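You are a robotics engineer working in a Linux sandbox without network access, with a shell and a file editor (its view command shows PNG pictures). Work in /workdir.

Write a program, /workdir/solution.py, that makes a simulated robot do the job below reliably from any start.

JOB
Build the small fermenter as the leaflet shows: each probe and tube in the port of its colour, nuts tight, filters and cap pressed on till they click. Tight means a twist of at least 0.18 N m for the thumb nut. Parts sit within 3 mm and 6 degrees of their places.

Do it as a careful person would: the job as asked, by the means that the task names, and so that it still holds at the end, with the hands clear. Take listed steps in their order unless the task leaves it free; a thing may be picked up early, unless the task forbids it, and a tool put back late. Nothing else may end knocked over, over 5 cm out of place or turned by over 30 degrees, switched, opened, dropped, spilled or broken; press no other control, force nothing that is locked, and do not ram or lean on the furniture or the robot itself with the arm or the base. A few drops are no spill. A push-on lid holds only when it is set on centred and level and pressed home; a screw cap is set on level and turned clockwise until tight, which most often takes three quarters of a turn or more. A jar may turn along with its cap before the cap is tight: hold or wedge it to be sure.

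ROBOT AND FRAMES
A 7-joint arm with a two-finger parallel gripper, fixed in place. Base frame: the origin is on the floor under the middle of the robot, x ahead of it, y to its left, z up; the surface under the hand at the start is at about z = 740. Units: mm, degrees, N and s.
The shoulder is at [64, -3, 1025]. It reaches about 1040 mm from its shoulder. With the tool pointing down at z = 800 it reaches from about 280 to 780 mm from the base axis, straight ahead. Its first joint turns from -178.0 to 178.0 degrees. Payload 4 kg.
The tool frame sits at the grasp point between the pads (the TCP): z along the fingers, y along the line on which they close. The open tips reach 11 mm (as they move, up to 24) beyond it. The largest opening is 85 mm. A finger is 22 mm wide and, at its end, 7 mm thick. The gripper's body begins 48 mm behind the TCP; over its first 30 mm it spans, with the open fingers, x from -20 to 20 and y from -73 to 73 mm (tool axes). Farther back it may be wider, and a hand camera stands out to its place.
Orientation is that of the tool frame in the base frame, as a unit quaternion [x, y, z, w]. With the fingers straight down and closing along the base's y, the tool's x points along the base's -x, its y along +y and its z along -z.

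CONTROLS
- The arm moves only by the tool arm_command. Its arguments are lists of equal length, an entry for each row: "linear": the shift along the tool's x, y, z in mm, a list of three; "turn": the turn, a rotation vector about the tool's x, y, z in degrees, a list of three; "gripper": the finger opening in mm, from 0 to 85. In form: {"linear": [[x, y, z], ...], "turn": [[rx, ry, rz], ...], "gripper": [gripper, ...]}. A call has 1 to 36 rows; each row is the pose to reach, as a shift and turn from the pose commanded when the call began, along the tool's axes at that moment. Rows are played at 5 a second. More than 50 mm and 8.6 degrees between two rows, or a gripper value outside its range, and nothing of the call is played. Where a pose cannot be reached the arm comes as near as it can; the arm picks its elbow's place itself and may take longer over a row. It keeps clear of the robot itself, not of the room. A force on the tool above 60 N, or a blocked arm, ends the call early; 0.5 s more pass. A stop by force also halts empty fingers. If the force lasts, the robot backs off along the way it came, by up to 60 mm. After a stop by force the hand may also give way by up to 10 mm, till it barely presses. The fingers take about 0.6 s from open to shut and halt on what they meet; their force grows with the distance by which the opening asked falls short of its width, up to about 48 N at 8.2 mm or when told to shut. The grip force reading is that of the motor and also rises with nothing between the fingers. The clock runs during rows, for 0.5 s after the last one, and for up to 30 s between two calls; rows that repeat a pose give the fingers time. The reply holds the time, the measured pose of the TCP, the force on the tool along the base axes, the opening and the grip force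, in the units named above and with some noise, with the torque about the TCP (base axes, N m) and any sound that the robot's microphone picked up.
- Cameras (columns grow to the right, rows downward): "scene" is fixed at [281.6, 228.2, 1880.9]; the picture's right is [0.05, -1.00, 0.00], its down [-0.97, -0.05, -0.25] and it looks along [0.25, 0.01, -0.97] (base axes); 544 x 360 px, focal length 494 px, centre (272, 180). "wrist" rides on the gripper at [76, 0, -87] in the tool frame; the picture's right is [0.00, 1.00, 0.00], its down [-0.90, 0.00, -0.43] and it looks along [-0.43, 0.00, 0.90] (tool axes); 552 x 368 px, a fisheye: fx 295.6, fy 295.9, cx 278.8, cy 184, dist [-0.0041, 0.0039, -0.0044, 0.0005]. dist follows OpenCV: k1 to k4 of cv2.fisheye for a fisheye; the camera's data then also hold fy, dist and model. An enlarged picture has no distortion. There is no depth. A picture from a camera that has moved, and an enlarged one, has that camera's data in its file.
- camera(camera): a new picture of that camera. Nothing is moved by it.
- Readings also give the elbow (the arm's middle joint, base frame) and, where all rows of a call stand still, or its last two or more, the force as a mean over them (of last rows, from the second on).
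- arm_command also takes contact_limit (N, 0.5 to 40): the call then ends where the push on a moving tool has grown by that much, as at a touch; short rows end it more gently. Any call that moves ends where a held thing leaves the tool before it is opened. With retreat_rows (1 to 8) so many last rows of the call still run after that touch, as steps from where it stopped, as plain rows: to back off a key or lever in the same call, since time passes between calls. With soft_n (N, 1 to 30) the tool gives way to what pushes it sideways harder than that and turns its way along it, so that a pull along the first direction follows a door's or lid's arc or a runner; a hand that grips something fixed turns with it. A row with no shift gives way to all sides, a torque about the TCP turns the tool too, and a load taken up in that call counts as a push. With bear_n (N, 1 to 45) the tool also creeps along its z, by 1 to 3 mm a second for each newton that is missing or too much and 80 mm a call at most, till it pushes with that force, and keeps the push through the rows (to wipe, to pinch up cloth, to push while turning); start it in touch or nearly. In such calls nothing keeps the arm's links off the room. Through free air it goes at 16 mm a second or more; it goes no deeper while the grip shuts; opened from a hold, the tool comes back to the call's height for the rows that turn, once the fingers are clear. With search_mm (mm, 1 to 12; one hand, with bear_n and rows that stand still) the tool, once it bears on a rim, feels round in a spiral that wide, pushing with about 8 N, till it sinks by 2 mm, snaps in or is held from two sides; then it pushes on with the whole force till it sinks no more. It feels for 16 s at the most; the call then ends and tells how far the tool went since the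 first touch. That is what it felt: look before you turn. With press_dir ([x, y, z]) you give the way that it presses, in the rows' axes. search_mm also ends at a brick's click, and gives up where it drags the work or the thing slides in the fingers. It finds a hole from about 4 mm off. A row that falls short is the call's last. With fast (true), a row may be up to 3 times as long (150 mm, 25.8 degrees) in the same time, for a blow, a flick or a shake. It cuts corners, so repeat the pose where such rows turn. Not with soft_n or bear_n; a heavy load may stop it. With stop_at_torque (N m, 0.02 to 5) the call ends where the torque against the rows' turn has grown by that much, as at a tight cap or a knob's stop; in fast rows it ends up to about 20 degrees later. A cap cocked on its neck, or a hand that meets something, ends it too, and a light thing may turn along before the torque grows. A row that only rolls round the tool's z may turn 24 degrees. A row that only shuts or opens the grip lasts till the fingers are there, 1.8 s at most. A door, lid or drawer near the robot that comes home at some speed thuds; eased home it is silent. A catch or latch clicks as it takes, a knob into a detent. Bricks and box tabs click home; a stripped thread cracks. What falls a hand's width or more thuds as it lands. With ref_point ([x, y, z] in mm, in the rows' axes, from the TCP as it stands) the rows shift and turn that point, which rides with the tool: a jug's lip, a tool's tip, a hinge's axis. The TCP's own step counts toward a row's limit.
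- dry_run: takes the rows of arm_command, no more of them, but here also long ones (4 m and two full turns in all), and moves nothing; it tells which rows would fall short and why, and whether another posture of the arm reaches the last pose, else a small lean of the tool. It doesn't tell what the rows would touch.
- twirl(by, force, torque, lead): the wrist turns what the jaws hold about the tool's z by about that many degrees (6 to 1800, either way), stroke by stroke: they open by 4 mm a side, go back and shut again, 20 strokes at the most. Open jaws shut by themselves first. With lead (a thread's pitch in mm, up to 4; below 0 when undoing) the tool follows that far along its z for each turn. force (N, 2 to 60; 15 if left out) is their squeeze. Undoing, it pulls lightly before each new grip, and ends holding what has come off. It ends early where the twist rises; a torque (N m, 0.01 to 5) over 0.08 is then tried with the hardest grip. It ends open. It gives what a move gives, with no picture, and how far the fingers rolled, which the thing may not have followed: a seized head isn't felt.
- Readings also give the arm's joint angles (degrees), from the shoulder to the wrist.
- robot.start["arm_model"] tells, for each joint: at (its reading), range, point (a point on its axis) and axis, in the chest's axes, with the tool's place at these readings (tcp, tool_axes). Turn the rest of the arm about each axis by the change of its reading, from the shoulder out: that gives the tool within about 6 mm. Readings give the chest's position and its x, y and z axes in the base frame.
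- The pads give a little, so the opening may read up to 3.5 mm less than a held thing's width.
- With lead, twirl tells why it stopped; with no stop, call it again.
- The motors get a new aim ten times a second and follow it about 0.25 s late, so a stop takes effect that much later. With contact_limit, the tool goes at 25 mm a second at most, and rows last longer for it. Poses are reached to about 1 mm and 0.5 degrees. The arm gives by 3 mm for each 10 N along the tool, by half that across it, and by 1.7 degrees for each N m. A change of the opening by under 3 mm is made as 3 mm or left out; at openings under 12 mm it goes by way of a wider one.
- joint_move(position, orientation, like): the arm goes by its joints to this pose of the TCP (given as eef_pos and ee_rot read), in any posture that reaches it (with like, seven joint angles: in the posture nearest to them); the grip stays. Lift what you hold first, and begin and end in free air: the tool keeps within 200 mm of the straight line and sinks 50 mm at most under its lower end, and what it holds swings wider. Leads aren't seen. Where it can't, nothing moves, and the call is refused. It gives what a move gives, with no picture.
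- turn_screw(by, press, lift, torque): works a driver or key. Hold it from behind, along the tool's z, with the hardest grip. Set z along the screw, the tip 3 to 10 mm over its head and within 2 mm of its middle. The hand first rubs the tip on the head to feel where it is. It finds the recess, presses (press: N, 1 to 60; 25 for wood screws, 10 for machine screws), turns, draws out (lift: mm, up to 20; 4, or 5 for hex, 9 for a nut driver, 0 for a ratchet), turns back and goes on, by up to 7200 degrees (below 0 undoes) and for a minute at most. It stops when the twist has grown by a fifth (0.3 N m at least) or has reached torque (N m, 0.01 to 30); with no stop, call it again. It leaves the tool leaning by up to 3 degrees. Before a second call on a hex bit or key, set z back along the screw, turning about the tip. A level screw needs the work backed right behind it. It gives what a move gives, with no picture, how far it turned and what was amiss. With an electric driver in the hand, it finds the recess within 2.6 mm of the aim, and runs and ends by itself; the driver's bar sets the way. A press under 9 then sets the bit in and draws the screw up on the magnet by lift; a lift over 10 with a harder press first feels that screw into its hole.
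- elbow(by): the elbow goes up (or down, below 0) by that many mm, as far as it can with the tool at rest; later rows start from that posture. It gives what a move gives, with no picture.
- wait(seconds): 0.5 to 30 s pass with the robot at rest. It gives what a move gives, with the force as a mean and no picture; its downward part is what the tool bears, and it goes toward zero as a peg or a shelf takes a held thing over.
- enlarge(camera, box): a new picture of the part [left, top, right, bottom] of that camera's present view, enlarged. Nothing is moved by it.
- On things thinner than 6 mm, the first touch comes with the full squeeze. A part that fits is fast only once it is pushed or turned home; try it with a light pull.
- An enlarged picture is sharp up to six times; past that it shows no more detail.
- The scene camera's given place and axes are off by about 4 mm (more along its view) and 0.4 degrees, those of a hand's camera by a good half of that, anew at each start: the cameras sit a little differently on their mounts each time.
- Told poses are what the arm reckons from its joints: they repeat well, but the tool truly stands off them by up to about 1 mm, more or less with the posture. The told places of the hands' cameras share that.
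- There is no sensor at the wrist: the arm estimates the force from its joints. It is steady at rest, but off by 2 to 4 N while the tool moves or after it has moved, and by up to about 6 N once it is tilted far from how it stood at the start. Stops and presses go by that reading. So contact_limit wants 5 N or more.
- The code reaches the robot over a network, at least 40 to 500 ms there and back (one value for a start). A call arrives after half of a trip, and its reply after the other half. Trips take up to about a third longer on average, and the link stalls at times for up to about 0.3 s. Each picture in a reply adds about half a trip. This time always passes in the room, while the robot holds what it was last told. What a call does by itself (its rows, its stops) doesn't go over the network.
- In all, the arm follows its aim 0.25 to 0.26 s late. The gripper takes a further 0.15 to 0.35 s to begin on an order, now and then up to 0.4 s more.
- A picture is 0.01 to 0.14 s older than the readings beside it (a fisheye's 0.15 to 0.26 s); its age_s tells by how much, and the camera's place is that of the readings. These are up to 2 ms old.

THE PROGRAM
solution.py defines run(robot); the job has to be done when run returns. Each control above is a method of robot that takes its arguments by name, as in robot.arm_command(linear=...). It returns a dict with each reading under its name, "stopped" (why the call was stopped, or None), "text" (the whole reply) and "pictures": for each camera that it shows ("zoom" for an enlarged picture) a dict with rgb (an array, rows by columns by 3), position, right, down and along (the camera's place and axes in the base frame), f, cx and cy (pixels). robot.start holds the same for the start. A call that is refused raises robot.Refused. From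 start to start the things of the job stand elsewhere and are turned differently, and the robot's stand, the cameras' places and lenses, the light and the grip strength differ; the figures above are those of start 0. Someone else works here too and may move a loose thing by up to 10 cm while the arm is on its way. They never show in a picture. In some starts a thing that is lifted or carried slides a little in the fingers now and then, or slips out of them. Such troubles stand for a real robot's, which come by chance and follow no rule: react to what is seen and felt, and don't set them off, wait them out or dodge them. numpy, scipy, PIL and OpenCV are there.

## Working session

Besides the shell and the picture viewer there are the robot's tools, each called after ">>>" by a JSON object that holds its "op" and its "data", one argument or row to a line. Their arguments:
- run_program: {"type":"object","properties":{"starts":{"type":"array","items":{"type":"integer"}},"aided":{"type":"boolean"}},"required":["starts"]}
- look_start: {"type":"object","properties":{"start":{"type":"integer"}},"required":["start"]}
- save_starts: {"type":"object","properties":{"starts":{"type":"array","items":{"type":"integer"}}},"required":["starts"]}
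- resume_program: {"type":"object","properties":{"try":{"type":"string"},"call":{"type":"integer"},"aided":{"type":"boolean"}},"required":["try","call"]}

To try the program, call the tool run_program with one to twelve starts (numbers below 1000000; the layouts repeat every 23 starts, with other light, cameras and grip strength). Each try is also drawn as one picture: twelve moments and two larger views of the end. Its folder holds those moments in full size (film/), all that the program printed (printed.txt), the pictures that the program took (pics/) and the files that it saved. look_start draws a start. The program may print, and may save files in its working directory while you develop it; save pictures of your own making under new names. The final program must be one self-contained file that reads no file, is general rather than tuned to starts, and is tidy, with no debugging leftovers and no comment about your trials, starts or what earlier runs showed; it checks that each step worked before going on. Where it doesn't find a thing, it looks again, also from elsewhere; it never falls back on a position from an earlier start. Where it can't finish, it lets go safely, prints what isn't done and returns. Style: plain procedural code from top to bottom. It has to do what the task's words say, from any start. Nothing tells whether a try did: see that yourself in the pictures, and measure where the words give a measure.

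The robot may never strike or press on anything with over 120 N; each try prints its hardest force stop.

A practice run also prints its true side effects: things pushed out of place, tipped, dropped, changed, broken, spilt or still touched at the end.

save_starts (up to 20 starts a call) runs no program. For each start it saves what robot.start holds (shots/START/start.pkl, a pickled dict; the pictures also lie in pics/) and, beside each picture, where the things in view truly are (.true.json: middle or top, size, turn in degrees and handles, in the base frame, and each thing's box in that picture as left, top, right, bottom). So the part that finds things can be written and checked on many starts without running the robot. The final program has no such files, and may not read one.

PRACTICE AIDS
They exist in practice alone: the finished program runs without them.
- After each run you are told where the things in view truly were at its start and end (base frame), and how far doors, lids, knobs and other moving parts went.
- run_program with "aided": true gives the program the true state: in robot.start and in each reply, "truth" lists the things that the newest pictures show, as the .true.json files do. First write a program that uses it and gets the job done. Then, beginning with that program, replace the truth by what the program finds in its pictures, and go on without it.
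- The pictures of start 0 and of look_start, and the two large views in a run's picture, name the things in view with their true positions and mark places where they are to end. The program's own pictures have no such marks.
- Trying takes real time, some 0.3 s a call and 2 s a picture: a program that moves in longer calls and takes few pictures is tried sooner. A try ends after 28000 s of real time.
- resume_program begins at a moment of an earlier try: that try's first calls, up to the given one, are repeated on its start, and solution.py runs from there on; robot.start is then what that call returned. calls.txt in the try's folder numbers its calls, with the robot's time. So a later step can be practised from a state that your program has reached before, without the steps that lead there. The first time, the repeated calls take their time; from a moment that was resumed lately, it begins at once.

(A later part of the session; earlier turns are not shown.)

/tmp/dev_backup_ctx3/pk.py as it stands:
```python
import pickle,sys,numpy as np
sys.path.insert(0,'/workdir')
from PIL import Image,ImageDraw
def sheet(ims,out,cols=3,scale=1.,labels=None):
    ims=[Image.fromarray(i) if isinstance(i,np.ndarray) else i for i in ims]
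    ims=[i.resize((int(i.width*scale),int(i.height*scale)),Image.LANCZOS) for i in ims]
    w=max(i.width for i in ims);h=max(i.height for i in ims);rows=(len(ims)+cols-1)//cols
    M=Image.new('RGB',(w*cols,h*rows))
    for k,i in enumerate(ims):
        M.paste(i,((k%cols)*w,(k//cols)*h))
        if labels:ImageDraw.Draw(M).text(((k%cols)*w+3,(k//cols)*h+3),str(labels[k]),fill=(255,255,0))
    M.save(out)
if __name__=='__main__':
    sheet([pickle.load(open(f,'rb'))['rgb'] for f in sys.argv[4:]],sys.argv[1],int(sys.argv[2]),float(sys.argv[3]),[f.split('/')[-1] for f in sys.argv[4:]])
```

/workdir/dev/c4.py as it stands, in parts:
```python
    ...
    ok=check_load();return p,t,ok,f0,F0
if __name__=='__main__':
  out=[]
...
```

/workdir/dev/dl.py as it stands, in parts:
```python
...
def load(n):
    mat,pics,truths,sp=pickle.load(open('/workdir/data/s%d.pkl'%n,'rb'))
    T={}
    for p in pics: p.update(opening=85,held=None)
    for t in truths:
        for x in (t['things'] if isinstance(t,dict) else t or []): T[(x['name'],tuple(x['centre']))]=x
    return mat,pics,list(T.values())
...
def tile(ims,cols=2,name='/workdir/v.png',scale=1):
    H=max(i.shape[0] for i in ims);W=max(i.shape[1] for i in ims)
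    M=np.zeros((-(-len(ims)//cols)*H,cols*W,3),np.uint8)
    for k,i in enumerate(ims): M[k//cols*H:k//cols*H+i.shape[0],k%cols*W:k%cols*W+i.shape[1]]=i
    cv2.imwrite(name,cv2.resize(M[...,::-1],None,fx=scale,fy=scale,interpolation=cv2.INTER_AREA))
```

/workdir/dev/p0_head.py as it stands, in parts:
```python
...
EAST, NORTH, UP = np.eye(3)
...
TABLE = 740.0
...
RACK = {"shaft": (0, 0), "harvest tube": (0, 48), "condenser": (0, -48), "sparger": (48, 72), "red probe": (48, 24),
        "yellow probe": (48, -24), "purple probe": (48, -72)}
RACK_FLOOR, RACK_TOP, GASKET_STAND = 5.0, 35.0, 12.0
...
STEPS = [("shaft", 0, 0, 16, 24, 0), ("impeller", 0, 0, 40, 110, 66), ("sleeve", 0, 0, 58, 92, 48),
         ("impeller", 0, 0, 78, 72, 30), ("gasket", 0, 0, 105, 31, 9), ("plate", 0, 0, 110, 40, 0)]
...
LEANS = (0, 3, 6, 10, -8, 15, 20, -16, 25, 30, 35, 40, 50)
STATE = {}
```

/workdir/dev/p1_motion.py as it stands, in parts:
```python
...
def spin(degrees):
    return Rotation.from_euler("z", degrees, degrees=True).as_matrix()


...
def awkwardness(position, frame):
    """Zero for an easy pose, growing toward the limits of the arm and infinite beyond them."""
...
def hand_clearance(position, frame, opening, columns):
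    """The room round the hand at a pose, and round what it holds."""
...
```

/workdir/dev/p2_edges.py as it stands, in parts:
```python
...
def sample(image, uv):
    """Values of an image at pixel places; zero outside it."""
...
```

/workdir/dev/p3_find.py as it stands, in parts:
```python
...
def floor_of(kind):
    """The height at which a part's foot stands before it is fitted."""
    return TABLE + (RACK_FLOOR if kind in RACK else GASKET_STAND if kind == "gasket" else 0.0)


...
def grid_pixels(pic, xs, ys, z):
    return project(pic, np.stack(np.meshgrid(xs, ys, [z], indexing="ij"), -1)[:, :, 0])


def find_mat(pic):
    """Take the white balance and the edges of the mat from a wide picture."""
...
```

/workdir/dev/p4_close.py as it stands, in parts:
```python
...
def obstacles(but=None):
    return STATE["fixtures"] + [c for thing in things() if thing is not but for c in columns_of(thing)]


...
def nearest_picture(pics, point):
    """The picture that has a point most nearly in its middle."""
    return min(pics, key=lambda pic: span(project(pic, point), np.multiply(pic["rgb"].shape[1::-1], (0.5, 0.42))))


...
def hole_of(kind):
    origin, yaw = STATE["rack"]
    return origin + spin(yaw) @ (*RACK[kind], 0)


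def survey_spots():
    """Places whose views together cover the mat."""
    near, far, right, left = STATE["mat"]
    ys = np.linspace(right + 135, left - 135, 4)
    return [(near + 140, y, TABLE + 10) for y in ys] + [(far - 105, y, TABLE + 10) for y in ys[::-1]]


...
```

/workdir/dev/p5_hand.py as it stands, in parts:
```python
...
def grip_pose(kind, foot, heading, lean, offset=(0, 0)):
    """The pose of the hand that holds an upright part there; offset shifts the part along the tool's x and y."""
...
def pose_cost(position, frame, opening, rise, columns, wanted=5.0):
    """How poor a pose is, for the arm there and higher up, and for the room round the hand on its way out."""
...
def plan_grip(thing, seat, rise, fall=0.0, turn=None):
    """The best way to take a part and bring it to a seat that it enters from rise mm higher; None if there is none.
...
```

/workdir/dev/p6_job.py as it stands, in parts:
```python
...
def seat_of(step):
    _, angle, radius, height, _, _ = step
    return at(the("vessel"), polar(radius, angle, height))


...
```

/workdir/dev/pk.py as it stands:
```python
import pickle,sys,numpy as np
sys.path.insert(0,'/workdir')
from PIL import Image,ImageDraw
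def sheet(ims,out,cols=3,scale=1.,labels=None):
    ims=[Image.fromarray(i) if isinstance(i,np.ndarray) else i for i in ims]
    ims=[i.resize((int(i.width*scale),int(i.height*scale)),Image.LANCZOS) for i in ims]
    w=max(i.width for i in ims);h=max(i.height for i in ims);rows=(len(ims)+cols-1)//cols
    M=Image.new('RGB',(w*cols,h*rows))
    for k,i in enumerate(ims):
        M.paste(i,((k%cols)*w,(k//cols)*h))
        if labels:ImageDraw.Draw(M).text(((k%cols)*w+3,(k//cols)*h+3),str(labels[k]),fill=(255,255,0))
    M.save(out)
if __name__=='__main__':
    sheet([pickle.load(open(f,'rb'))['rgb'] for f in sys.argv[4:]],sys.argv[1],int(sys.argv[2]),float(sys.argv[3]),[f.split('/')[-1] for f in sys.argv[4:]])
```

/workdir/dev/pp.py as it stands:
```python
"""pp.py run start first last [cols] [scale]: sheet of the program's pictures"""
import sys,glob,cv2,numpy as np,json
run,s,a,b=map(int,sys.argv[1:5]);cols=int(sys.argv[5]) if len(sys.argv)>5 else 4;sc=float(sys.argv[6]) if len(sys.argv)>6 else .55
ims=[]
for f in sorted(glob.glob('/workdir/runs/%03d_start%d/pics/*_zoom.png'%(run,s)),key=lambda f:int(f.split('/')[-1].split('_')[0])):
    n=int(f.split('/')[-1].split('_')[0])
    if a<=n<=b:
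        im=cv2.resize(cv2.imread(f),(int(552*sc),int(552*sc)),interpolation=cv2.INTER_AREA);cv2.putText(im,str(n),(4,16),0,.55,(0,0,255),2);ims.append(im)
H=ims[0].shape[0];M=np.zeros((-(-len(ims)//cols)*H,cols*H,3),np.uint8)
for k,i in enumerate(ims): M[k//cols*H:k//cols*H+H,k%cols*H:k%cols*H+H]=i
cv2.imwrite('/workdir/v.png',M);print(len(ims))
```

View /workdir/v.png

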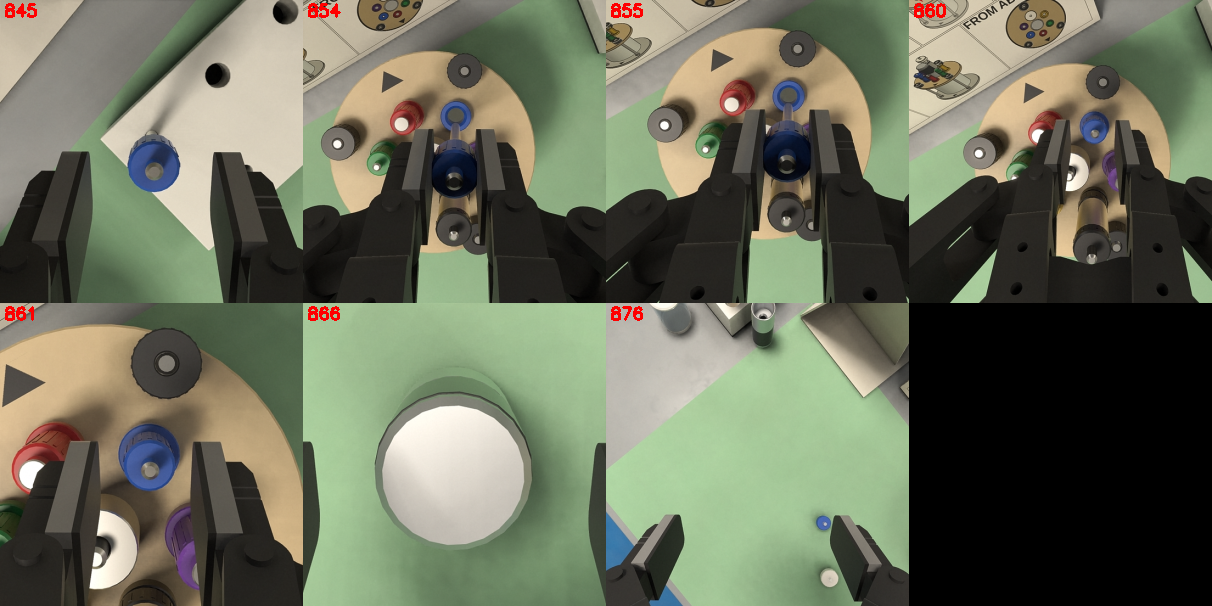

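View /workdir/runs/030_start58/film.png

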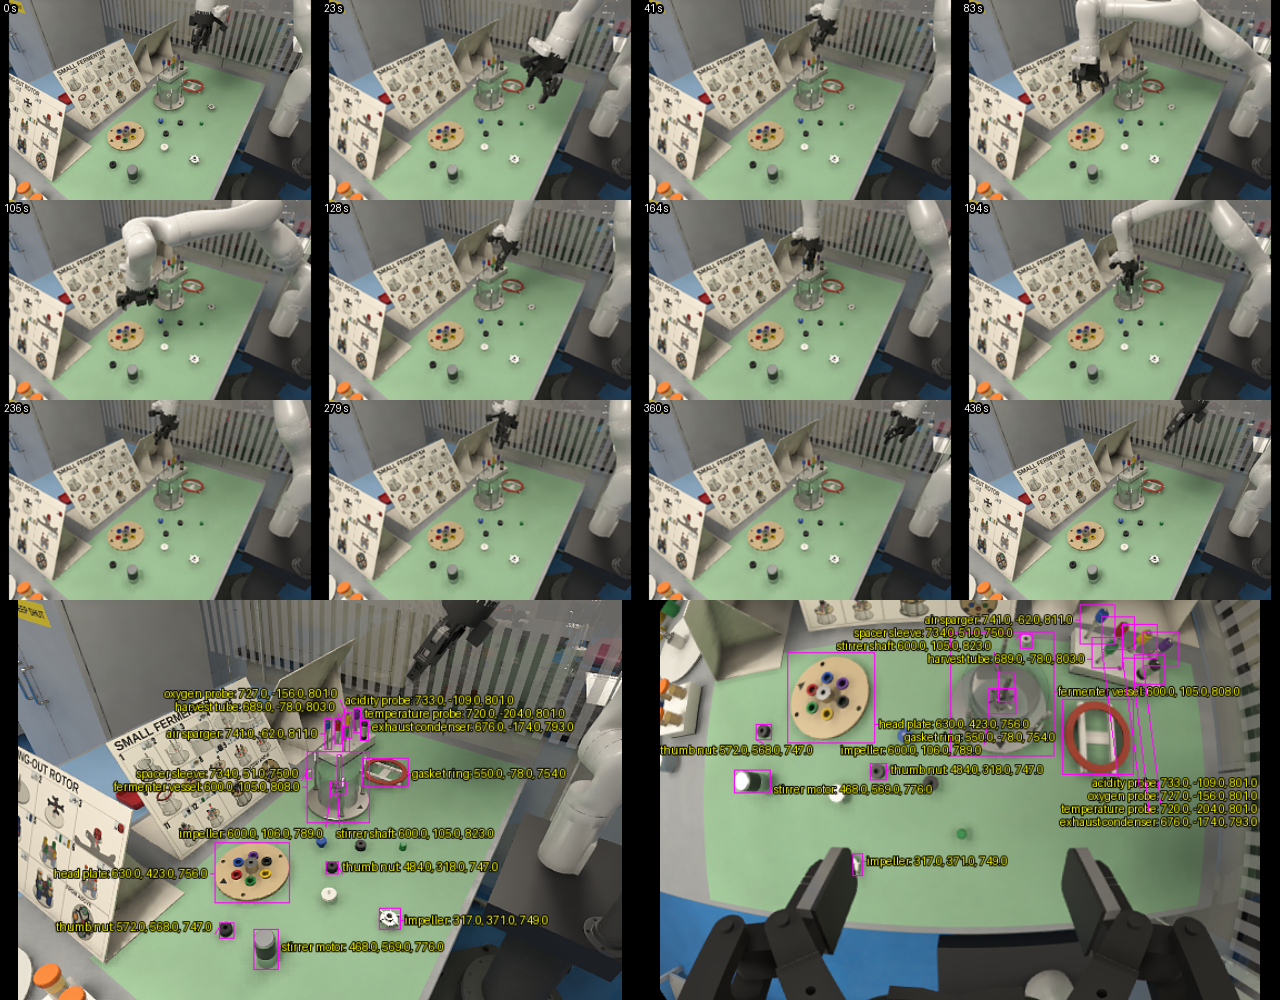

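View /workdir/runs/030_start56/film.png

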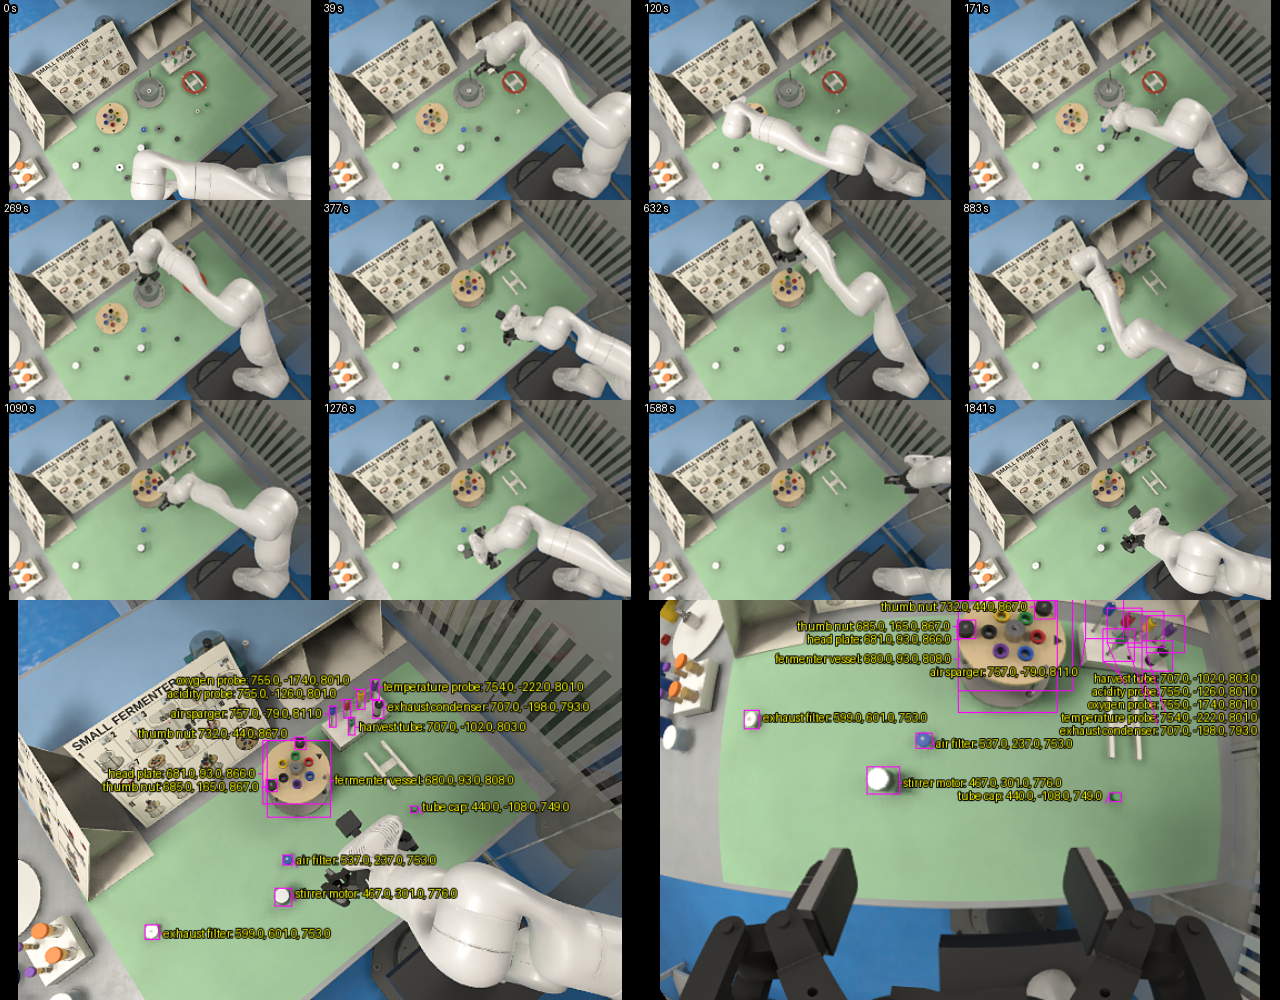

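```bash
cd /workdir && cat > dev/pm.py <<'E'
"""pm.py run start t0 t1: calls with picture numbers"""
import sys,glob
run,s,a,b=map(int,sys.argv[1:5]);d='/workdir/runs/%03d_start%d/'%(run,s)
pics=sorted(int(f.split('/')[-1].split('_')[0]) for f in glob.glob(d+'pics/*_zoom.png'));k=0;o=[]
for l in open(d+'calls.txt'):
    n,t,_,c=l.split()[:4]
    if c=='enlarge': c='P%d'%pics[k];k+=1
    if a<=float(t)<=b: o.append('%s:%.0f:%s'%(n,float(t),c[:1] if c[0]!='P' else c))
print(' '.join(o))
E
python dev/pm.py 30 56 1020 1120
```

```text
540:1020:j 541:1021:a 542:1021:P592 543:1022:P593 544:1022:P594 545:1022:P595 546:1025:j 547:1026:a 548:1027:P598 549:1028:a 550:1032:j 551:1033:a 552:1033:P602 553:1035:j 554:1036:a 555:1037:P606 556:1039:j 557:1040:a 558:1041:P609 559:1043:j 560:1045:a 561:1045:P612 562:1047:j 563:1049:a 564:1049:P615 565:1051:j 566:1052:a 567:1052:P618 568:1054:j 569:1056:a 570:1056:P621 571:1058:j 572:1060:a 573:1060:P624 574:1080:j 575:1081:a 576:1081:P627 577:1082:P628 578:1082:P629 579:1082:P630 580:1084:j 581:1085:a 582:1085:P633 583:1086:P634 584:1086:P635 585:1086:P636 586:1088:j 587:1090:a 588:1090:P640 589:1093:a 590:1096:j 591:1097:a 592:1098:P644 593:1100:j 594:1101:a 595:1101:P647 596:1104:j 597:1105:a 598:1105:P650 599:1108:j 600:1109:a 601:1109:P653 602:1111:j 603:1112:a 604:1112:P656 605:1114:j 606:1115:a 607:1115:P659 608:1117:j 609:1118:a 610:1118:P662
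```

```bash
cd /workdir && python dev/pm.py 30 56 940 1020
```

```text
495:942:a 496:943:a 497:944:a 498:946:a 499:950:a 500:952:a 501:957:a 502:958:a 503:959:a 504:964:a 505:965:a 506:970:a 507:971:a 508:972:a 509:976:a 510:978:a 511:979:a 512:980:a 513:981:a 514:982:a 515:983:a 516:985:a 517:985:a 518:987:a 519:988:a 520:989:a 521:990:a 522:991:a 523:992:a 524:993:a 525:994:a 526:995:a 527:996:a 528:1000:a 529:1002:a 530:1002:P580 531:1002:P581 532:1011:a 533:1014:j 534:1016:a 535:1017:a 536:1017:P586 537:1017:P587 538:1017:P588 539:1018:P589 540:1020:j
```

```bash
cd /workdir && python dev/pp.py 30 56 580 606 4 .55; python dev/pm.py 30 56 330 420;python dev/pm.py 30 56 640 760
```

```text
13
179:331:a 180:339:j 181:340:a 182:340:P214 183:343:a 184:347:a 185:348:a 186:350:a 187:350:P219 188:350:P220 189:353:a 190:357:j 191:358:a 192:360:a 193:360:P226 194:361:a 195:363:a 196:364:a 197:365:a 198:366:a 199:368:a 200:371:j 201:377:j 202:379:a 203:380:a 204:380:P238 205:381:P239 206:383:j 207:384:a 208:384:P242 209:385:P243 210:386:P244 211:388:j 212:390:a 213:390:P247 214:394:j 215:395:a 216:395:P250 217:395:P251 218:395:P252 219:396:P253 220:399:j 221:401:a 222:401:P257 223:403:a 224:406:j 225:408:a 226:408:P261 227:410:j 228:411:a 229:411:P264 230:414:j 231:415:a 232:415:P267 233:418:j 234:419:a 235:419:P270
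352:643:a 353:644:a 354:649:a 355:650:a 356:651:a 357:656:a 358:657:a 359:662:a 360:664:a 361:665:a 362:670:a 363:671:a 364:678:a 365:679:a 366:680:a 367:685:a 368:687:a 369:692:a 370:693:a 371:694:a 372:698:a 373:700:a 374:706:a 375:708:a 376:708:a 377:713:a 378:714:a 379:719:a 380:720:a 381:721:a 382:726:a 383:727:a 384:735:a 385:736:a 386:737:a 387:742:a 388:743:a 389:751:a 390:752:a 391:753:a 392:758:a 393:759:a
```

View /workdir/v.png

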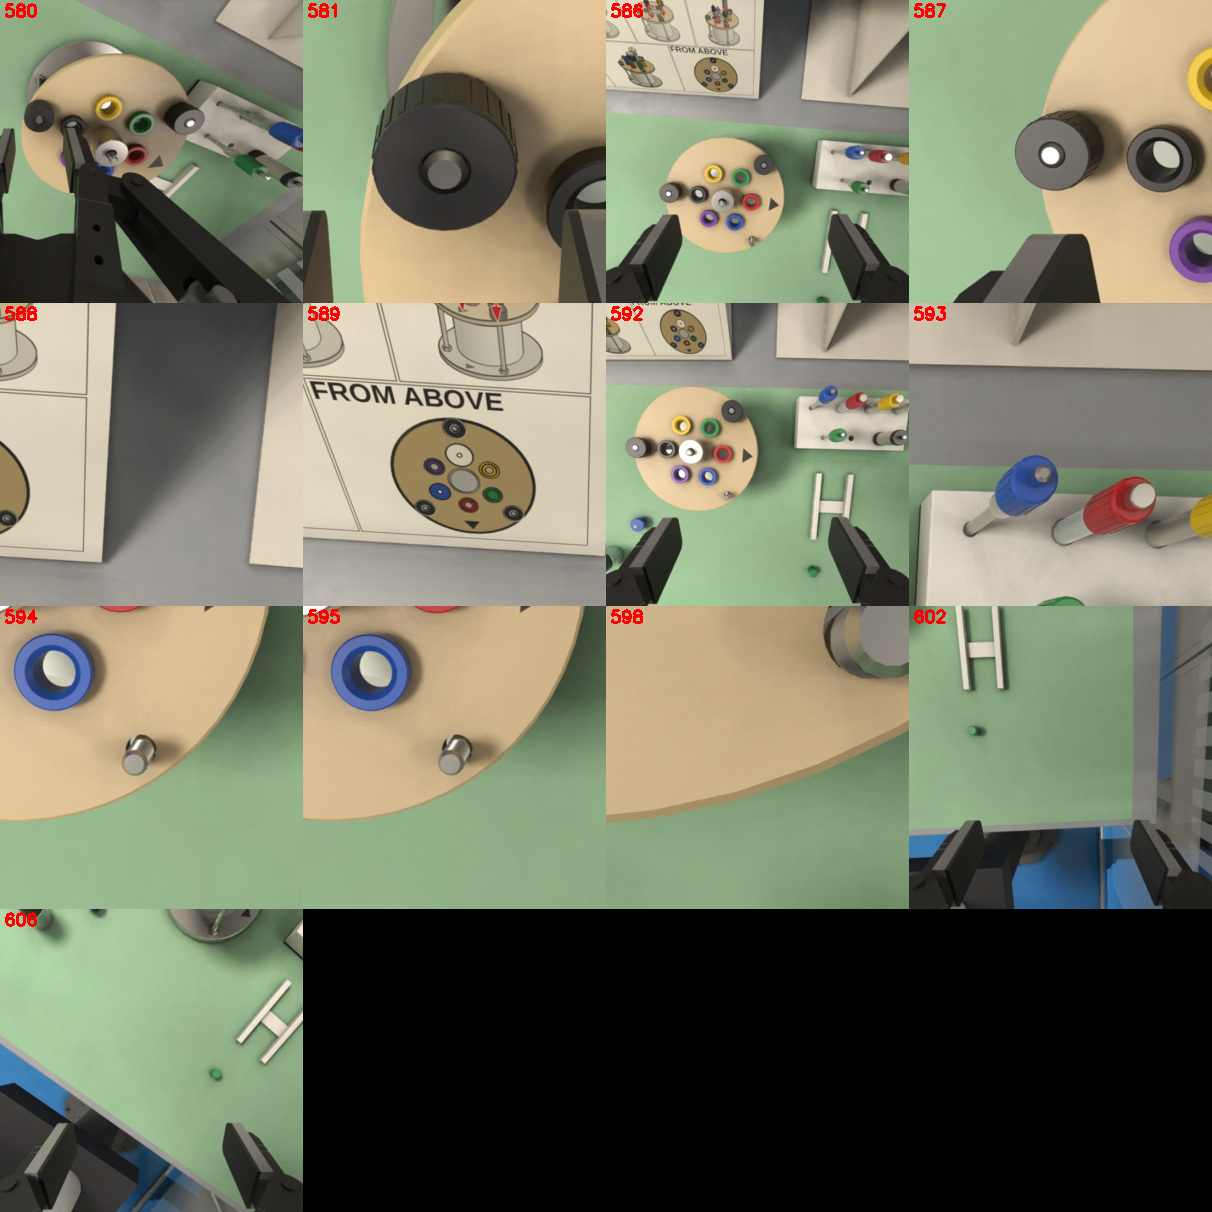

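```bash
cd /workdir && python dev/pm.py 30 58 195 300; python dev/pp.py 30 58 100 135 4 .55; cat > dev/d1.py <<'E'
exec(open('/workdir/dev/dl.py').read())
import json
def P(run,s,n):
    f='/workdir/runs/%03d_start%d/pics/%03d_zoom'%(run,s,n);p=json.load(open(f+'.json'))
    for k in('position','right','down','along'):p[k]=np.array(p[k],float)
    p['rgb']=cv2.imread(f+'.png')[...,::-1].copy();p['told']=[p[k] for k in('position','right','down','along')];p.update(opening=85,held=None);return p
def T(kind,x,y,yaw=0,z=None,where='loose'): return dict(kind=kind,foot=np.array([x,y,floor_of(kind) if z is None else z],float),frame=spin(yaw),where=where)
def rackup(x,y,yaw,skip=()):
    STATE['rack']=(np.array([x,y,745.]),yaw);origin=STATE['rack'][0]
    STATE["fixtures"] = [(*(origin + spin(yaw) @ (v, u, 0))[:2], 0, 30, TABLE + RACK_TOP) for v in (3, 45) for u in (-75, -37, 0, 37, 75)]
    return [T(k,*hole_of(k)[:2]) for k in RACK if k not in skip]
E
cat > dev/d2.py <<'E'
exec(open('/workdir/dev/d1.py').read())
find_mat(P(30,58,4));print(STATE['mat'])
STATE.update(held=None)
sl=T('sleeve',734,51)
STATE['things']=[T('vessel',600,105,-180,where='fitted'),T('shaft',600,105,0,756,'fitted'),T('impeller',600,105,0,780,'fitted'),sl,T('gasket',550,-78)]+rackup(682,-126,-8,['shaft'])
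cols=obstacles(but=sl)
for lean in LEANS:
    o=[]
    for h in range(-180,180,10):
        p,F=grip_pose('sleeve',sl['foot'],h,lean)
        a=max(awkwardness(p,F),awkwardness(p+39*UP,F))
        if a<np.inf: o.append('%d:%.0f/%.0f'%(h,hand_clearance(p,F,32,cols),min(999,pose_cost(p,F,32,39,cols))))
    print(lean,' '.join(o))
print(plan_grip(sl,seat_of(STEPS[2]),92+22,48))
E
python dev/d2.py
```

```text
98:196:a 99:196:P122 100:196:P123 101:206:a 102:208:j 103:210:a 104:211:a 105:211:P129 106:212:P130 107:212:P131 108:213:P132 109:223:j 110:224:a 111:224:P136 112:224:P137 113:224:P138 114:225:P139 115:236:j 116:237:a 117:237:P143 118:237:P144 119:238:P145 120:238:P146 121:249:j 122:250:a 123:250:P150 124:250:P151 125:250:P152 126:251:P153 127:255:j 128:257:a 129:257:P156 130:260:j 131:261:a 132:261:P159 133:264:j 134:265:a 135:265:P163 136:268:j 137:269:a 138:269:P166 139:272:j 140:274:a 141:274:P169 142:275:j 143:276:a 144:276:P172 145:279:j 146:280:a 147:280:P176 148:282:j 149:283:a 150:283:P179
9
(204.0, 744.0, -348.0, 748.0)
0 -160:-16/999 -150:-17/999 -140:-14/999 -130:-11/999 -120:-16/999 -110:-17/999 -100:-16/999 -90:-18/999 -80:-12/999 -70:-23/999 -60:-31/999 -50:-33/999 -40:-35/999 -30:-43/999 -20:-41/999 -10:-39/999 0:-32/999 10:-34/999 20:-31/999 30:-26/999 40:-18/999 50:-11/999 60:-16/999 70:-17/999 80:-16/999 90:-18/999 100:-11/999 110:-13/999 120:-17/999 130:-15/999 140:-14/999 150:-11/999 160:-7/999
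3 -160:-24/999 -150:-23/999 -140:-11/999 -130:-13/999 -120:-18/999 -110:-18/999 -100:-17/999 -90:-18/999 -80:-11/999 -70:-21/999 -60:-28/999 -50:-28/999 -40:-32/999 -30:-40/999 -20:-39/999 -10:-38/999 0:-25/999 10:-26/999 20:-30/999 30:-20/999 40:-16/999 50:-10/999 60:-14/999 70:-18/999 80:-17/999 90:-18/999 100:-13/999 110:-18/999 120:-24/999 130:-21/999 140:-18/999 150:-17/999 160:-13/999
6 -150:-19/999 -140:-16/999 -130:-16/999 -120:-20/999 -110:-17/999 -100:-17/999 -90:-14/999 -80:-10/999 -70:-18/999 -60:-24/999 -50:-22/999 -40:-29/999 -30:-36/999 -20:-35/999 -10:-36/999 0:-22/999 10:-19/999 20:-25/999 30:-22/999 40:-13/999 50:-11/999 60:-13/999 70:-16/999 80:-17/999 90:-18/999 100:-16/999 110:-22/999 120:-30/999 130:-31/999 140:-23/999 150:-22/999 160:-19/999
10 -130:-19/999 -120:-19/999 -110:-17/999 -100:-17/999 -90:-11/999 -80:-9/999 -70:-15/999 -60:-19/999 -50:-16/999 -40:-24/999 -30:-30/999 -20:-29/999 -10:-30/999 0:-22/999 10:-11/999 20:-15/999 30:-20/999 40:-15/999 50:-10/999 60:-10/999 70:-15/999 80:-17/999 90:-18/999 100:-21/999 110:-28/999 120:-38/999 130:-43/999 140:-35/999
-8 -160:-5/999 -150:-7/999 -140:-8/999 -130:-9/999 -120:-11/999 -110:-16/999 -100:-17/999 -90:-18/999 -80:-19/999 -70:-34/999 -60:-48/999 -50:-55/999 -40:-50/999 -30:-53/999 -20:-53/999 30:-41/999 40:-32/999 50:-21/999 60:-21/999 70:-18/999 80:-17/999 90:-13/999 100:-9/999 110:-10/999 120:-10/999 130:-9/999 140:-7/999 150:-6/999 160:-8/999 170:-7/999
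15 -110:-18/999 -100:-16/999 -90:-10/999 -80:-8/999 -70:-10/999 -60:-13/999 -50:-10/999 -40:-18/999 -30:-23/999 -20:-24/999 -10:-23/999 0:-22/999 10:-11/999 20:-4/999 30:-8/999 40:-12/999 50:-10/999 60:-10/999 70:-13/999 80:-16/999 90:-18/999 100:-23/999 110:-34/999 120:-48/999
20 -100:-16/999 -90:-10/999 -80:-8/999 -70:-8/999 -60:-8/999 -50:-8/999 -40:-9/999 -30:-13/999 -20:-15/999 -10:-13/999 0:-14/999 10:-11/999 20:-4/999 30:-5/999 40:-7/999 50:-8/999 60:-8/999 70:-10/999 80:-15/999 90:-18/999 100:-24/999 110:-44/999
-16 -160:-4/999 -150:-6/999 -140:-8/999 -130:-9/999 -120:-10/999 -110:-12/999 -100:-16/999 -90:-18/999 -80:-25/999 -70:-45/999 -60:-63/999 70:-18/999 80:-14/999 90:-10/999 100:-8/999 110:-9/999 120:-10/999 130:-9/999 140:-8/999 150:-7/999 160:-8/999 170:-7/999
25 -90:-12/999 -80:-8/999 -70:-7/999 -60:-7/999 -50:-7/999 -40:-8/999 -30:-8/999 -20:-8/999 -10:-7/999 0:-7/999 10:-8/999 20:-6/999 30:-4/999 40:-5/999 50:-6/999 60:-7/999 70:-7/999 80:-14/999 90:-18/999 100:-29/999
30 -90:-14/999 -80:-8/999 -70:-8/999 -60:-7/999 -50:-8/999 -40:-7/999 -30:-8/999 -20:-8/999 -10:-8/999 0:-8/999 10:-8/999 20:-7/999 30:-8/999 40:-5/999 50:-5/999 60:-6/999 70:-6/999 80:-12/999 90:-18/999 100:-33/999
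35 -90:-16/999 -80:-8/999 -70:-8/999 -60:-8/999 -50:-7/999 -40:-8/999 -30:-7/999 -20:-8/999 -10:-8/999 20:-8/999 30:-7/999 40:-6/999 50:-3/999 60:-4/999 70:-5/999 80:-11/999 90:-18/999 100:-40/999
40 -80:-8/999 -70:-8/999 -60:-8/999 -50:-8/999 -40:-8/999 -30:-8/999 30:-8/999 40:-6/999 50:-3/999 60:-8/999 70:-6/999 80:-10/999 90:-19/999
50 -80:-11/999 -70:-8/999 -60:-8/999 -50:-8/999 -40:-8/999 50:-4/999 60:-7/999 70:-7/999 80:-11/999 90:-24/999
None
```

View /workdir/v.png

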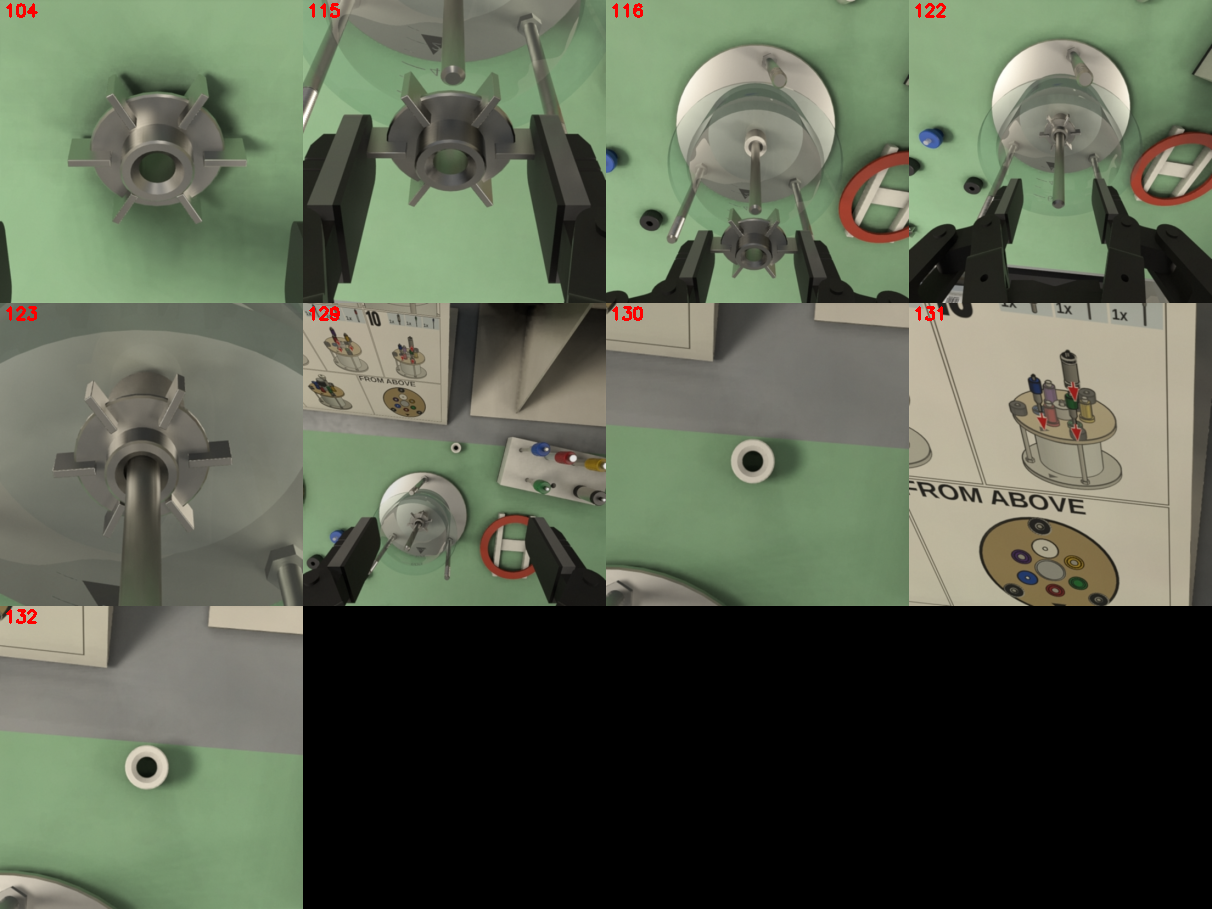

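>>> {"op": "save_starts", "data": {
  "starts": [100,101,102,103,104,105,106,107,108,109,110,111,112,113,114,115,116,117,118,119]
}}

```text
shots/100: start.pkl, pics/000_scene.true.json, pics/000_wrist.true.json
shots/101: start.pkl, pics/000_scene.true.json, pics/000_wrist.true.json
shots/102: start.pkl, pics/000_scene.true.json, pics/000_wrist.true.json
shots/103: start.pkl, pics/000_scene.true.json, pics/000_wrist.true.json
shots/104: start.pkl, pics/000_scene.true.json, pics/000_wrist.true.json
shots/105: start.pkl, pics/000_scene.true.json, pics/000_wrist.true.json
shots/106: start.pkl, pics/000_scene.true.json, pics/000_wrist.true.json
shots/107: start.pkl, pics/000_scene.true.json, pics/000_wrist.true.json
shots/108: start.pkl, pics/000_scene.true.json, pics/000_wrist.true.json
shots/109: start.pkl, pics/000_scene.true.json, pics/000_wrist.true.json
shots/110: start.pkl, pics/000_scene.true.json, pics/000_wrist.true.json
shots/111: start.pkl, pics/000_scene.true.json, pics/000_wrist.true.json
shots/112: start.pkl, pics/000_scene.true.json, pics/000_wrist.true.json
shots/113: start.pkl, pics/000_scene.true.json, pics/000_wrist.true.json
shots/114: start.pkl, pics/000_scene.true.json, pics/000_wrist.true.json
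shots/115: start.pkl, pics/000_scene.true.json, pics/000_wrist.true.json
shots/116: start.pkl, pics/000_scene.true.json, pics/000_wrist.true.json
shots/117: start.pkl, pics/000_scene.true.json, pics/000_wrist.true.json
shots/118: start.pkl, pics/000_scene.true.json, pics/000_wrist.true.json
shots/119: start.pkl, pics/000_scene.true.json, pics/000_wrist.true.json
```

```bash
cd /workdir && ls shots/12 shots/12/pics; python - <<'E'
import json
for s in (12,35,104):
    t=json.load(open('/workdir/shots/%d/pics/000_scene.true.json'%s));t=t['things'] if isinstance(t,dict) else t
    print(s,[(x['name'],[round(v) for v in x['centre'][:2]]) for x in t])
print(t[0])
E
cat dev/plan_test.py
```

```text
shots/12:
pics
start.pkl

shots/12/pics:
000_scene.json
000_scene.png
000_scene.true.json
000_wrist.json
000_wrist.png
000_wrist.true.json
12 [('fermenter vessel', [600, 105]), ('stirrer shaft', [682, -126]), ('impeller', [317, 371]), ('impeller', [384, 33]), ('spacer sleeve', [734, 52]), ('gasket ring', [550, -78]), ('head plate', [630, 424]), ('air sparger', [741, -62]), ('harvest tube', [689, -78]), ('acidity probe', [733, -108]), ('oxygen probe', [727, -156]), ('temperature probe', [720, -203]), ('exhaust condenser', [676, -173]), ('stirrer motor', [468, 569]), ('thumb nut', [572, 569]), ('thumb nut', [484, 318])]
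35 [('fermenter vessel', [600, 105]), ('stirrer shaft', [682, -126]), ('impeller', [317, 371]), ('impeller', [384, 33]), ('spacer sleeve', [734, 52]), ('gasket ring', [550, -78]), ('head plate', [630, 424]), ('air sparger', [741, -62]), ('harvest tube', [689, -78]), ('acidity probe', [733, -108]), ('oxygen probe', [727, -156]), ('temperature probe', [720, -203]), ('exhaust condenser', [676, -173]), ('stirrer motor', [468, 569]), ('thumb nut', [572, 569]), ('thumb nut', [484, 318])]
104 [('fermenter vessel', [600, 105]), ('stirrer shaft', [682, -126]), ('impeller', [317, 371]), ('impeller', [384, 33]), ('spacer sleeve', [734, 51]), ('gasket ring', [550, -78]), ('head plate', [630, 423]), ('air sparger', [741, -62]), ('harvest tube', [689, -78]), ('acidity probe', [733, -109]), ('oxygen probe', [727, -156]), ('temperature probe', [720, -204]), ('exhaust condenser', [676, -174]), ('stirrer motor', [468, 569]), ('thumb nut', [572, 568]), ('thumb nut', [484, 318])]
{'name': 'fermenter vessel', 'centre': [600.0, 105.0, 808.0], 'size': [170.0, 170.0, 136.0], 'yaw': -90.0, 'tilt': 0, 'foot_top_z': [740.0, 876.0], 'box': [259, 150, 336, 242]}
exec(open('/workdir/dev/dl.py').read())
import os
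for n in [int(a) for a in sys.argv[1:]] or STARTS:
    f='/workdir/data/st%d.pkl'%n
    mat,pics,T=load(n)
    if not os.path.exists(f):
        STATE.update(things=[],fixtures=[],held=None);find_mat(pics[0]);it=iter(pics[1:]);look_from_above=lambda *a:next(it,None)
        survey();pickle.dump(STATE,open(f,'wb'))
    STATE.update(pickle.load(open(f,'rb')));v=the('vessel');v['where']='fitted'
    NM={'plate':'head plate','vessel':'fermenter vessel','gasket':'gasket ring','motor':'stirrer motor','impeller':'impeller','nut':'thumb nut','sleeve':'spacer sleeve'}
    err=[(t['kind'],round(min(span(t['foot'],x['centre']) for x in T if x['name']==NM[t['kind']]))) for t in STATE['things'] if t['kind'] in NM and any(x['name']==NM[t['kind']] for x in T)]
    out='%2d r%.0f %s\n  '%(n,span(v['foot'],SHOULDER),[e for e in err if e[1]>5]);t0=time.time()
    for step in STEPS:
        kind=step[0]
        if kind=='plate':
            def put_aside(t,place,turn=None):
                global out
                p=plan_grip(t,place,HOVER);out+=' [aside %s %s %s]'%(t['kind'],place[:2],p and (round(p['cost']),p['lean']));t['foot']=place;return True
            clear_round_vessel()
        for thing in sorted(things(kind,('loose',)),key=lambda t:span(t['foot'],SHOULDER)):
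            turn=yaw_of(v)-yaw_of(thing) if kind=='plate' else None
            plan=plan_grip(thing,seat_of(step),step[4]+HOVER,step[5],turn)
            if plan:break
        out+=' %s:'%kind[:3]+('%.0f/%d'%(plan['cost'],plan['lean'])+('f%d'%plan['fall'] if plan['fall'] else '') if plan else 'NONE')
        if kind=='plate' and (not plan or plan['cost']>12):
            out+='[turn %s]'%helpful_turn(thing,step,turn,plan['cost'] if plan else np.inf)
        thing.update(where='fitted',foot=seat_of(step),frame=v['frame'])
        if kind=='nut':
            try: l,h,s=plan_strokes(thing,thing['foot']-2*UP);out+='(%d,%d)'%(l,s)
            except RuntimeError: out+='(NOSTROKE)'
            thing['foot']=thing['foot']-7*UP
    print(out,'%.0fs'%(time.time()-t0),flush=True)
```

```bash
cd /workdir && ls -d runs/02[4-9]_* runs/03* | sed 's/.*runs\///' | tr '\n' ' '; cat > dev/d3.py <<'E'
exec(open('/workdir/dev/d1.py').read())
import re
def zooms(run,s): return sorted(int(f.split('/')[-1].split('_')[0]) for f in glob.glob('/workdir/runs/%03d_start%d/pics/*_zoom.png'%(run,s)))
if __name__=='__main__':
  ims=[]
  for run,s in [(30,x) for x in (20,21,22,56,57,58,59,60,61,62,63,64)]:
    z=zooms(run,s);find_mat(P(run,s,z[0]));near,far,right,left=STATE['mat']
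    xs,ys=far+np.arange(110,-70,-1.25),left+np.arange(100,-1200,-1.25)
    pics=[P(run,s,n) for n in z[5:9]];im=np.zeros((len(xs),len(ys),3),np.uint8)
    spots=np.array([p[1] for p in survey_spots()[4:]])
    which=np.argmin(abs(ys[:,None]-spots),1)
    for k,p in enumerate(pics): im[:,which==k]=sample(p['rgb'],grid_pixels(p,xs,ys,TABLE))[:,which==k]
    for d in(0,40): im[int((110-d)/1.25),::6]=(255,0,0)
    for d in (215,690): im[::6,int((100+d)/1.25)]=(255,0,0)
    cv2.putText(im,str(s),(4,130),0,.6,(255,0,0),2);ims.append(im);print(s,STATE['mat'])
  tile(ims,1,scale=.8)
E
python dev/d3.py
```

```text
024_start0 024_start1 024_start11 024_start2 024_start5 024_start6 025_start1 026_start10 026_start12 026_start13 026_start14 026_start15 026_start16 026_start17 026_start3 026_start4 026_start7 026_start8 026_start9 027_start0 027_start1 027_start10 027_start2 027_start3 027_start4 027_start5 027_start7 028_start0 028_start1 028_start2 028_start3 028_start4 028_start5 028_start6 028_start7 029_start18 029_start19 029_start23 029_start24 029_start25 029_start26 029_start27 029_start28 029_start29 029_start30 029_start31 029_start32 030_start20 030_start21 030_start22 030_start56 030_start57 030_start58 030_start59 030_start60 030_start61 030_start62 030_start63 030_start64 20 (208.0, 752.0, -304.0, 804.0)
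21 (208.0, 744.0, -252.0, 844.0)
22 (208.0, 744.0, -304.0, 792.0)
56 (256.0, 792.0, -396.0, 696.0)
57 (256.0, 792.0, -348.0, 744.0)
58 (204.0, 744.0, -348.0, 748.0)
59 (212.0, 748.0, -448.0, 652.0)
60 (208.0, 748.0, -256.0, 840.0)
61 (200.0, 744.0, -456.0, 656.0)
62 (256.0, 796.0, -304.0, 800.0)
63 (212.0, 748.0, -296.0, 796.0)
64 (200.0, 748.0, -300.0, 812.0)
```

View /workdir/v.png

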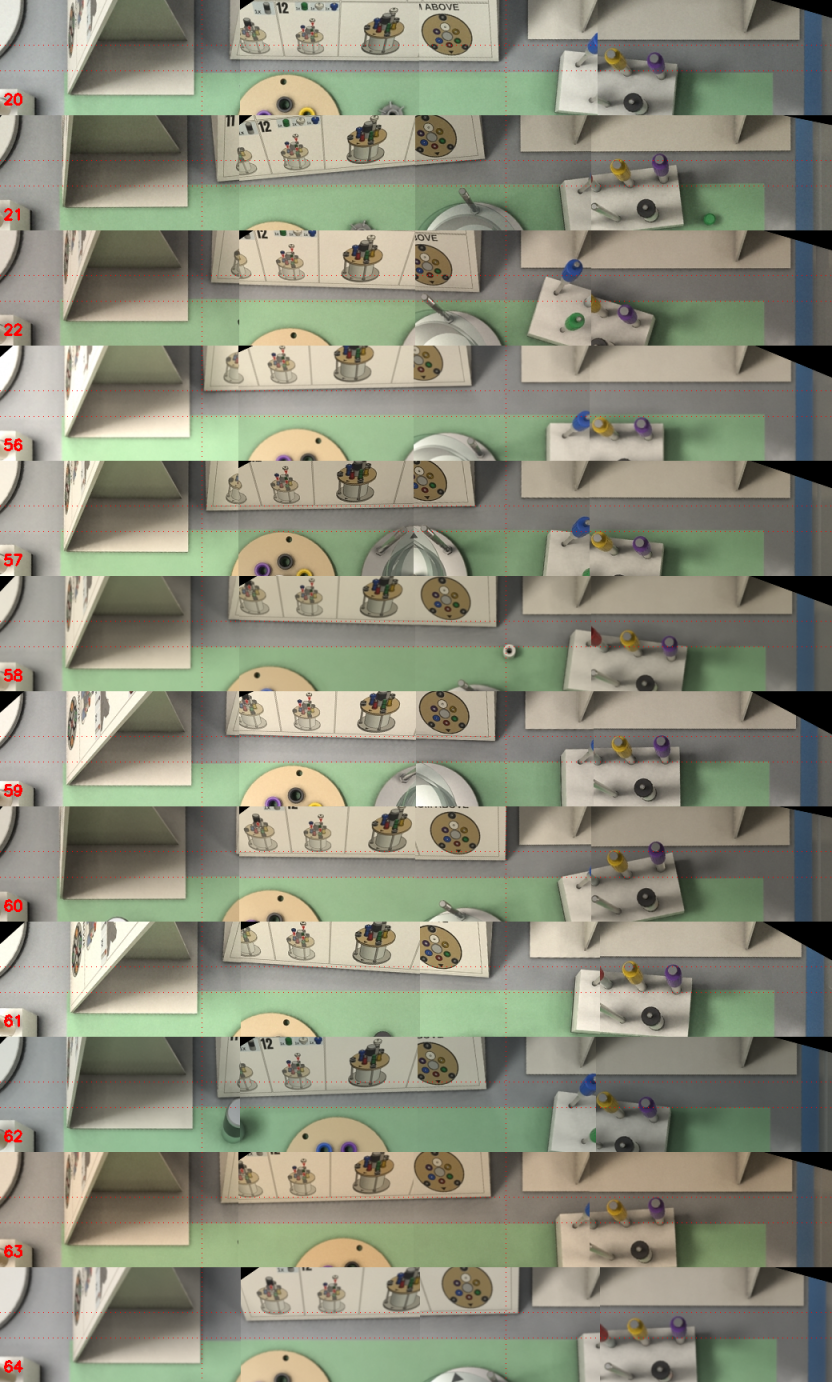

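```bash
cd /workdir && cat > dev/d4.py <<'E'
__name__='x';exec(open('/workdir/dev/d3.py').read())
for run,s in [(30,x) for x in (20,21,22,56,57,58,59,60,61,62,63,64)]:
    z=zooms(run,s);find_mat(P(run,s,z[0]));near,far,right,left=STATE['mat']
    pics=[P(run,s,n) for n in z[5:9]];o=[]
    for dx,dy in ((20,705),(60,705),(25,900),(5,450),(70,900),(70,780),(-20,120)):
        pt=np.array([far+dx,left-dy,TABLE]);p=nearest_picture(pics,pt)
        rgb=sample(p['rgb'],grid_pixels(p,pt[0]+np.arange(-3,4.),pt[1]+np.arange(-3,4.),TABLE)).reshape(-1,3).mean(0)
        l=np.log(rgb+10)-STATE['white'];o.append(np.array([l.mean(),l[0]-l[1],l[2]-l[1]]))
    print(s,*o)
E
python dev/d4.py
```

```text
20 [-0.2  -0.02  0.02] [-0.73 -0.02  0.03] [-0.61 -0.02  0.01] [-0.21 -0.01  0.02] [-0.06  0.02 -0.05] [ 0.06  0.02 -0.05] [ 0.03  0.03 -0.05]
21 [-0.22 -0.    0.04] [-0.25 -0.    0.04] [-0.09  0.02 -0.01] [-0.03 -0.04 -0.01] [ 0.13  0.04 -0.03] [ 0.02  0.04 -0.03] [ 0.22  0.04 -0.03]
22 [-0.22 -0.01  0.03] [-0.29 -0.01  0.03] [-0.35 -0.01  0.02] [-0.07 -0.04 -0.01] [ 0.02  0.03 -0.04] [ 0.02  0.03 -0.04] [ 0.15  0.03 -0.04]
56 [-0.34  0.    0.03] [-0.37  0.    0.03] [-0.43  0.01  0.02] [-0.18 -0.02 -0.  ] [-0.1   0.05 -0.04] [-0.11  0.05 -0.04] [ 0.16  0.04 -0.05]
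57 [-0.37 -0.    0.03] [-0.4  -0.01  0.03] [-0.43  0.    0.03] [-0.28 -0.03 -0.01] [-0.09  0.04 -0.04] [-0.14  0.05 -0.04] [ 0.15  0.05 -0.04]
58 [-0.27 -0.    0.03] [-0.5  -0.    0.03] [-0.58  0.    0.02] [-0.14 -0.    0.02] [-0.05  0.04 -0.04] [-0.03  0.04 -0.04] [ 0.13  0.04 -0.05]
59 [-0.34  0.    0.04] [-0.52  0.    0.04] [-0.58  0.01  0.01] [-0.1   0.01  0.02] [-0.09  0.05 -0.04] [-0.09  0.04 -0.04] [ 0.04  0.05 -0.04]
60 [-0.18 -0.01  0.02] [-0.81 -0.01  0.02] [-0.1   0.01 -0.02] [-0.04 -0.01  0.02] [-0.08  0.03 -0.05] [ 0.06  0.03 -0.04] [ 0.1   0.03 -0.04]
61 [-0.28 -0.01  0.03] [-0.46 -0.01  0.04] [-0.83  0.15 -0.5 ] [-0.24 -0.04 -0.01] [-0.13  0.04 -0.04] [-0.02  0.04 -0.03] [ 0.01  0.04 -0.04]
62 [-0.23 -0.01  0.02] [-0.25 -0.01  0.02] [-0.53 -0.01  0.02] [-0.16 -0.02 -0.  ] [-0.09  0.03 -0.05] [ 0.03  0.03 -0.04] [ 0.18  0.04 -0.05]
63 [-0.25 -0.02  0.02] [-0.26 -0.02  0.02] [-0.54 -0.01  0.01] [-0.09 -0.01  0.02] [-0.03  0.03 -0.05] [-0.02  0.03 -0.04] [ 0.11  0.02 -0.05]
64 [-0.3  -0.01  0.02] [ 0.02  0.01 -0.05] [-0.76  0.12 -0.45] [-0.14 -0.02  0.02] [-0.02  0.03 -0.05] [ 0.03  0.03 -0.05] [-0.02  0.03 -0.05]
```

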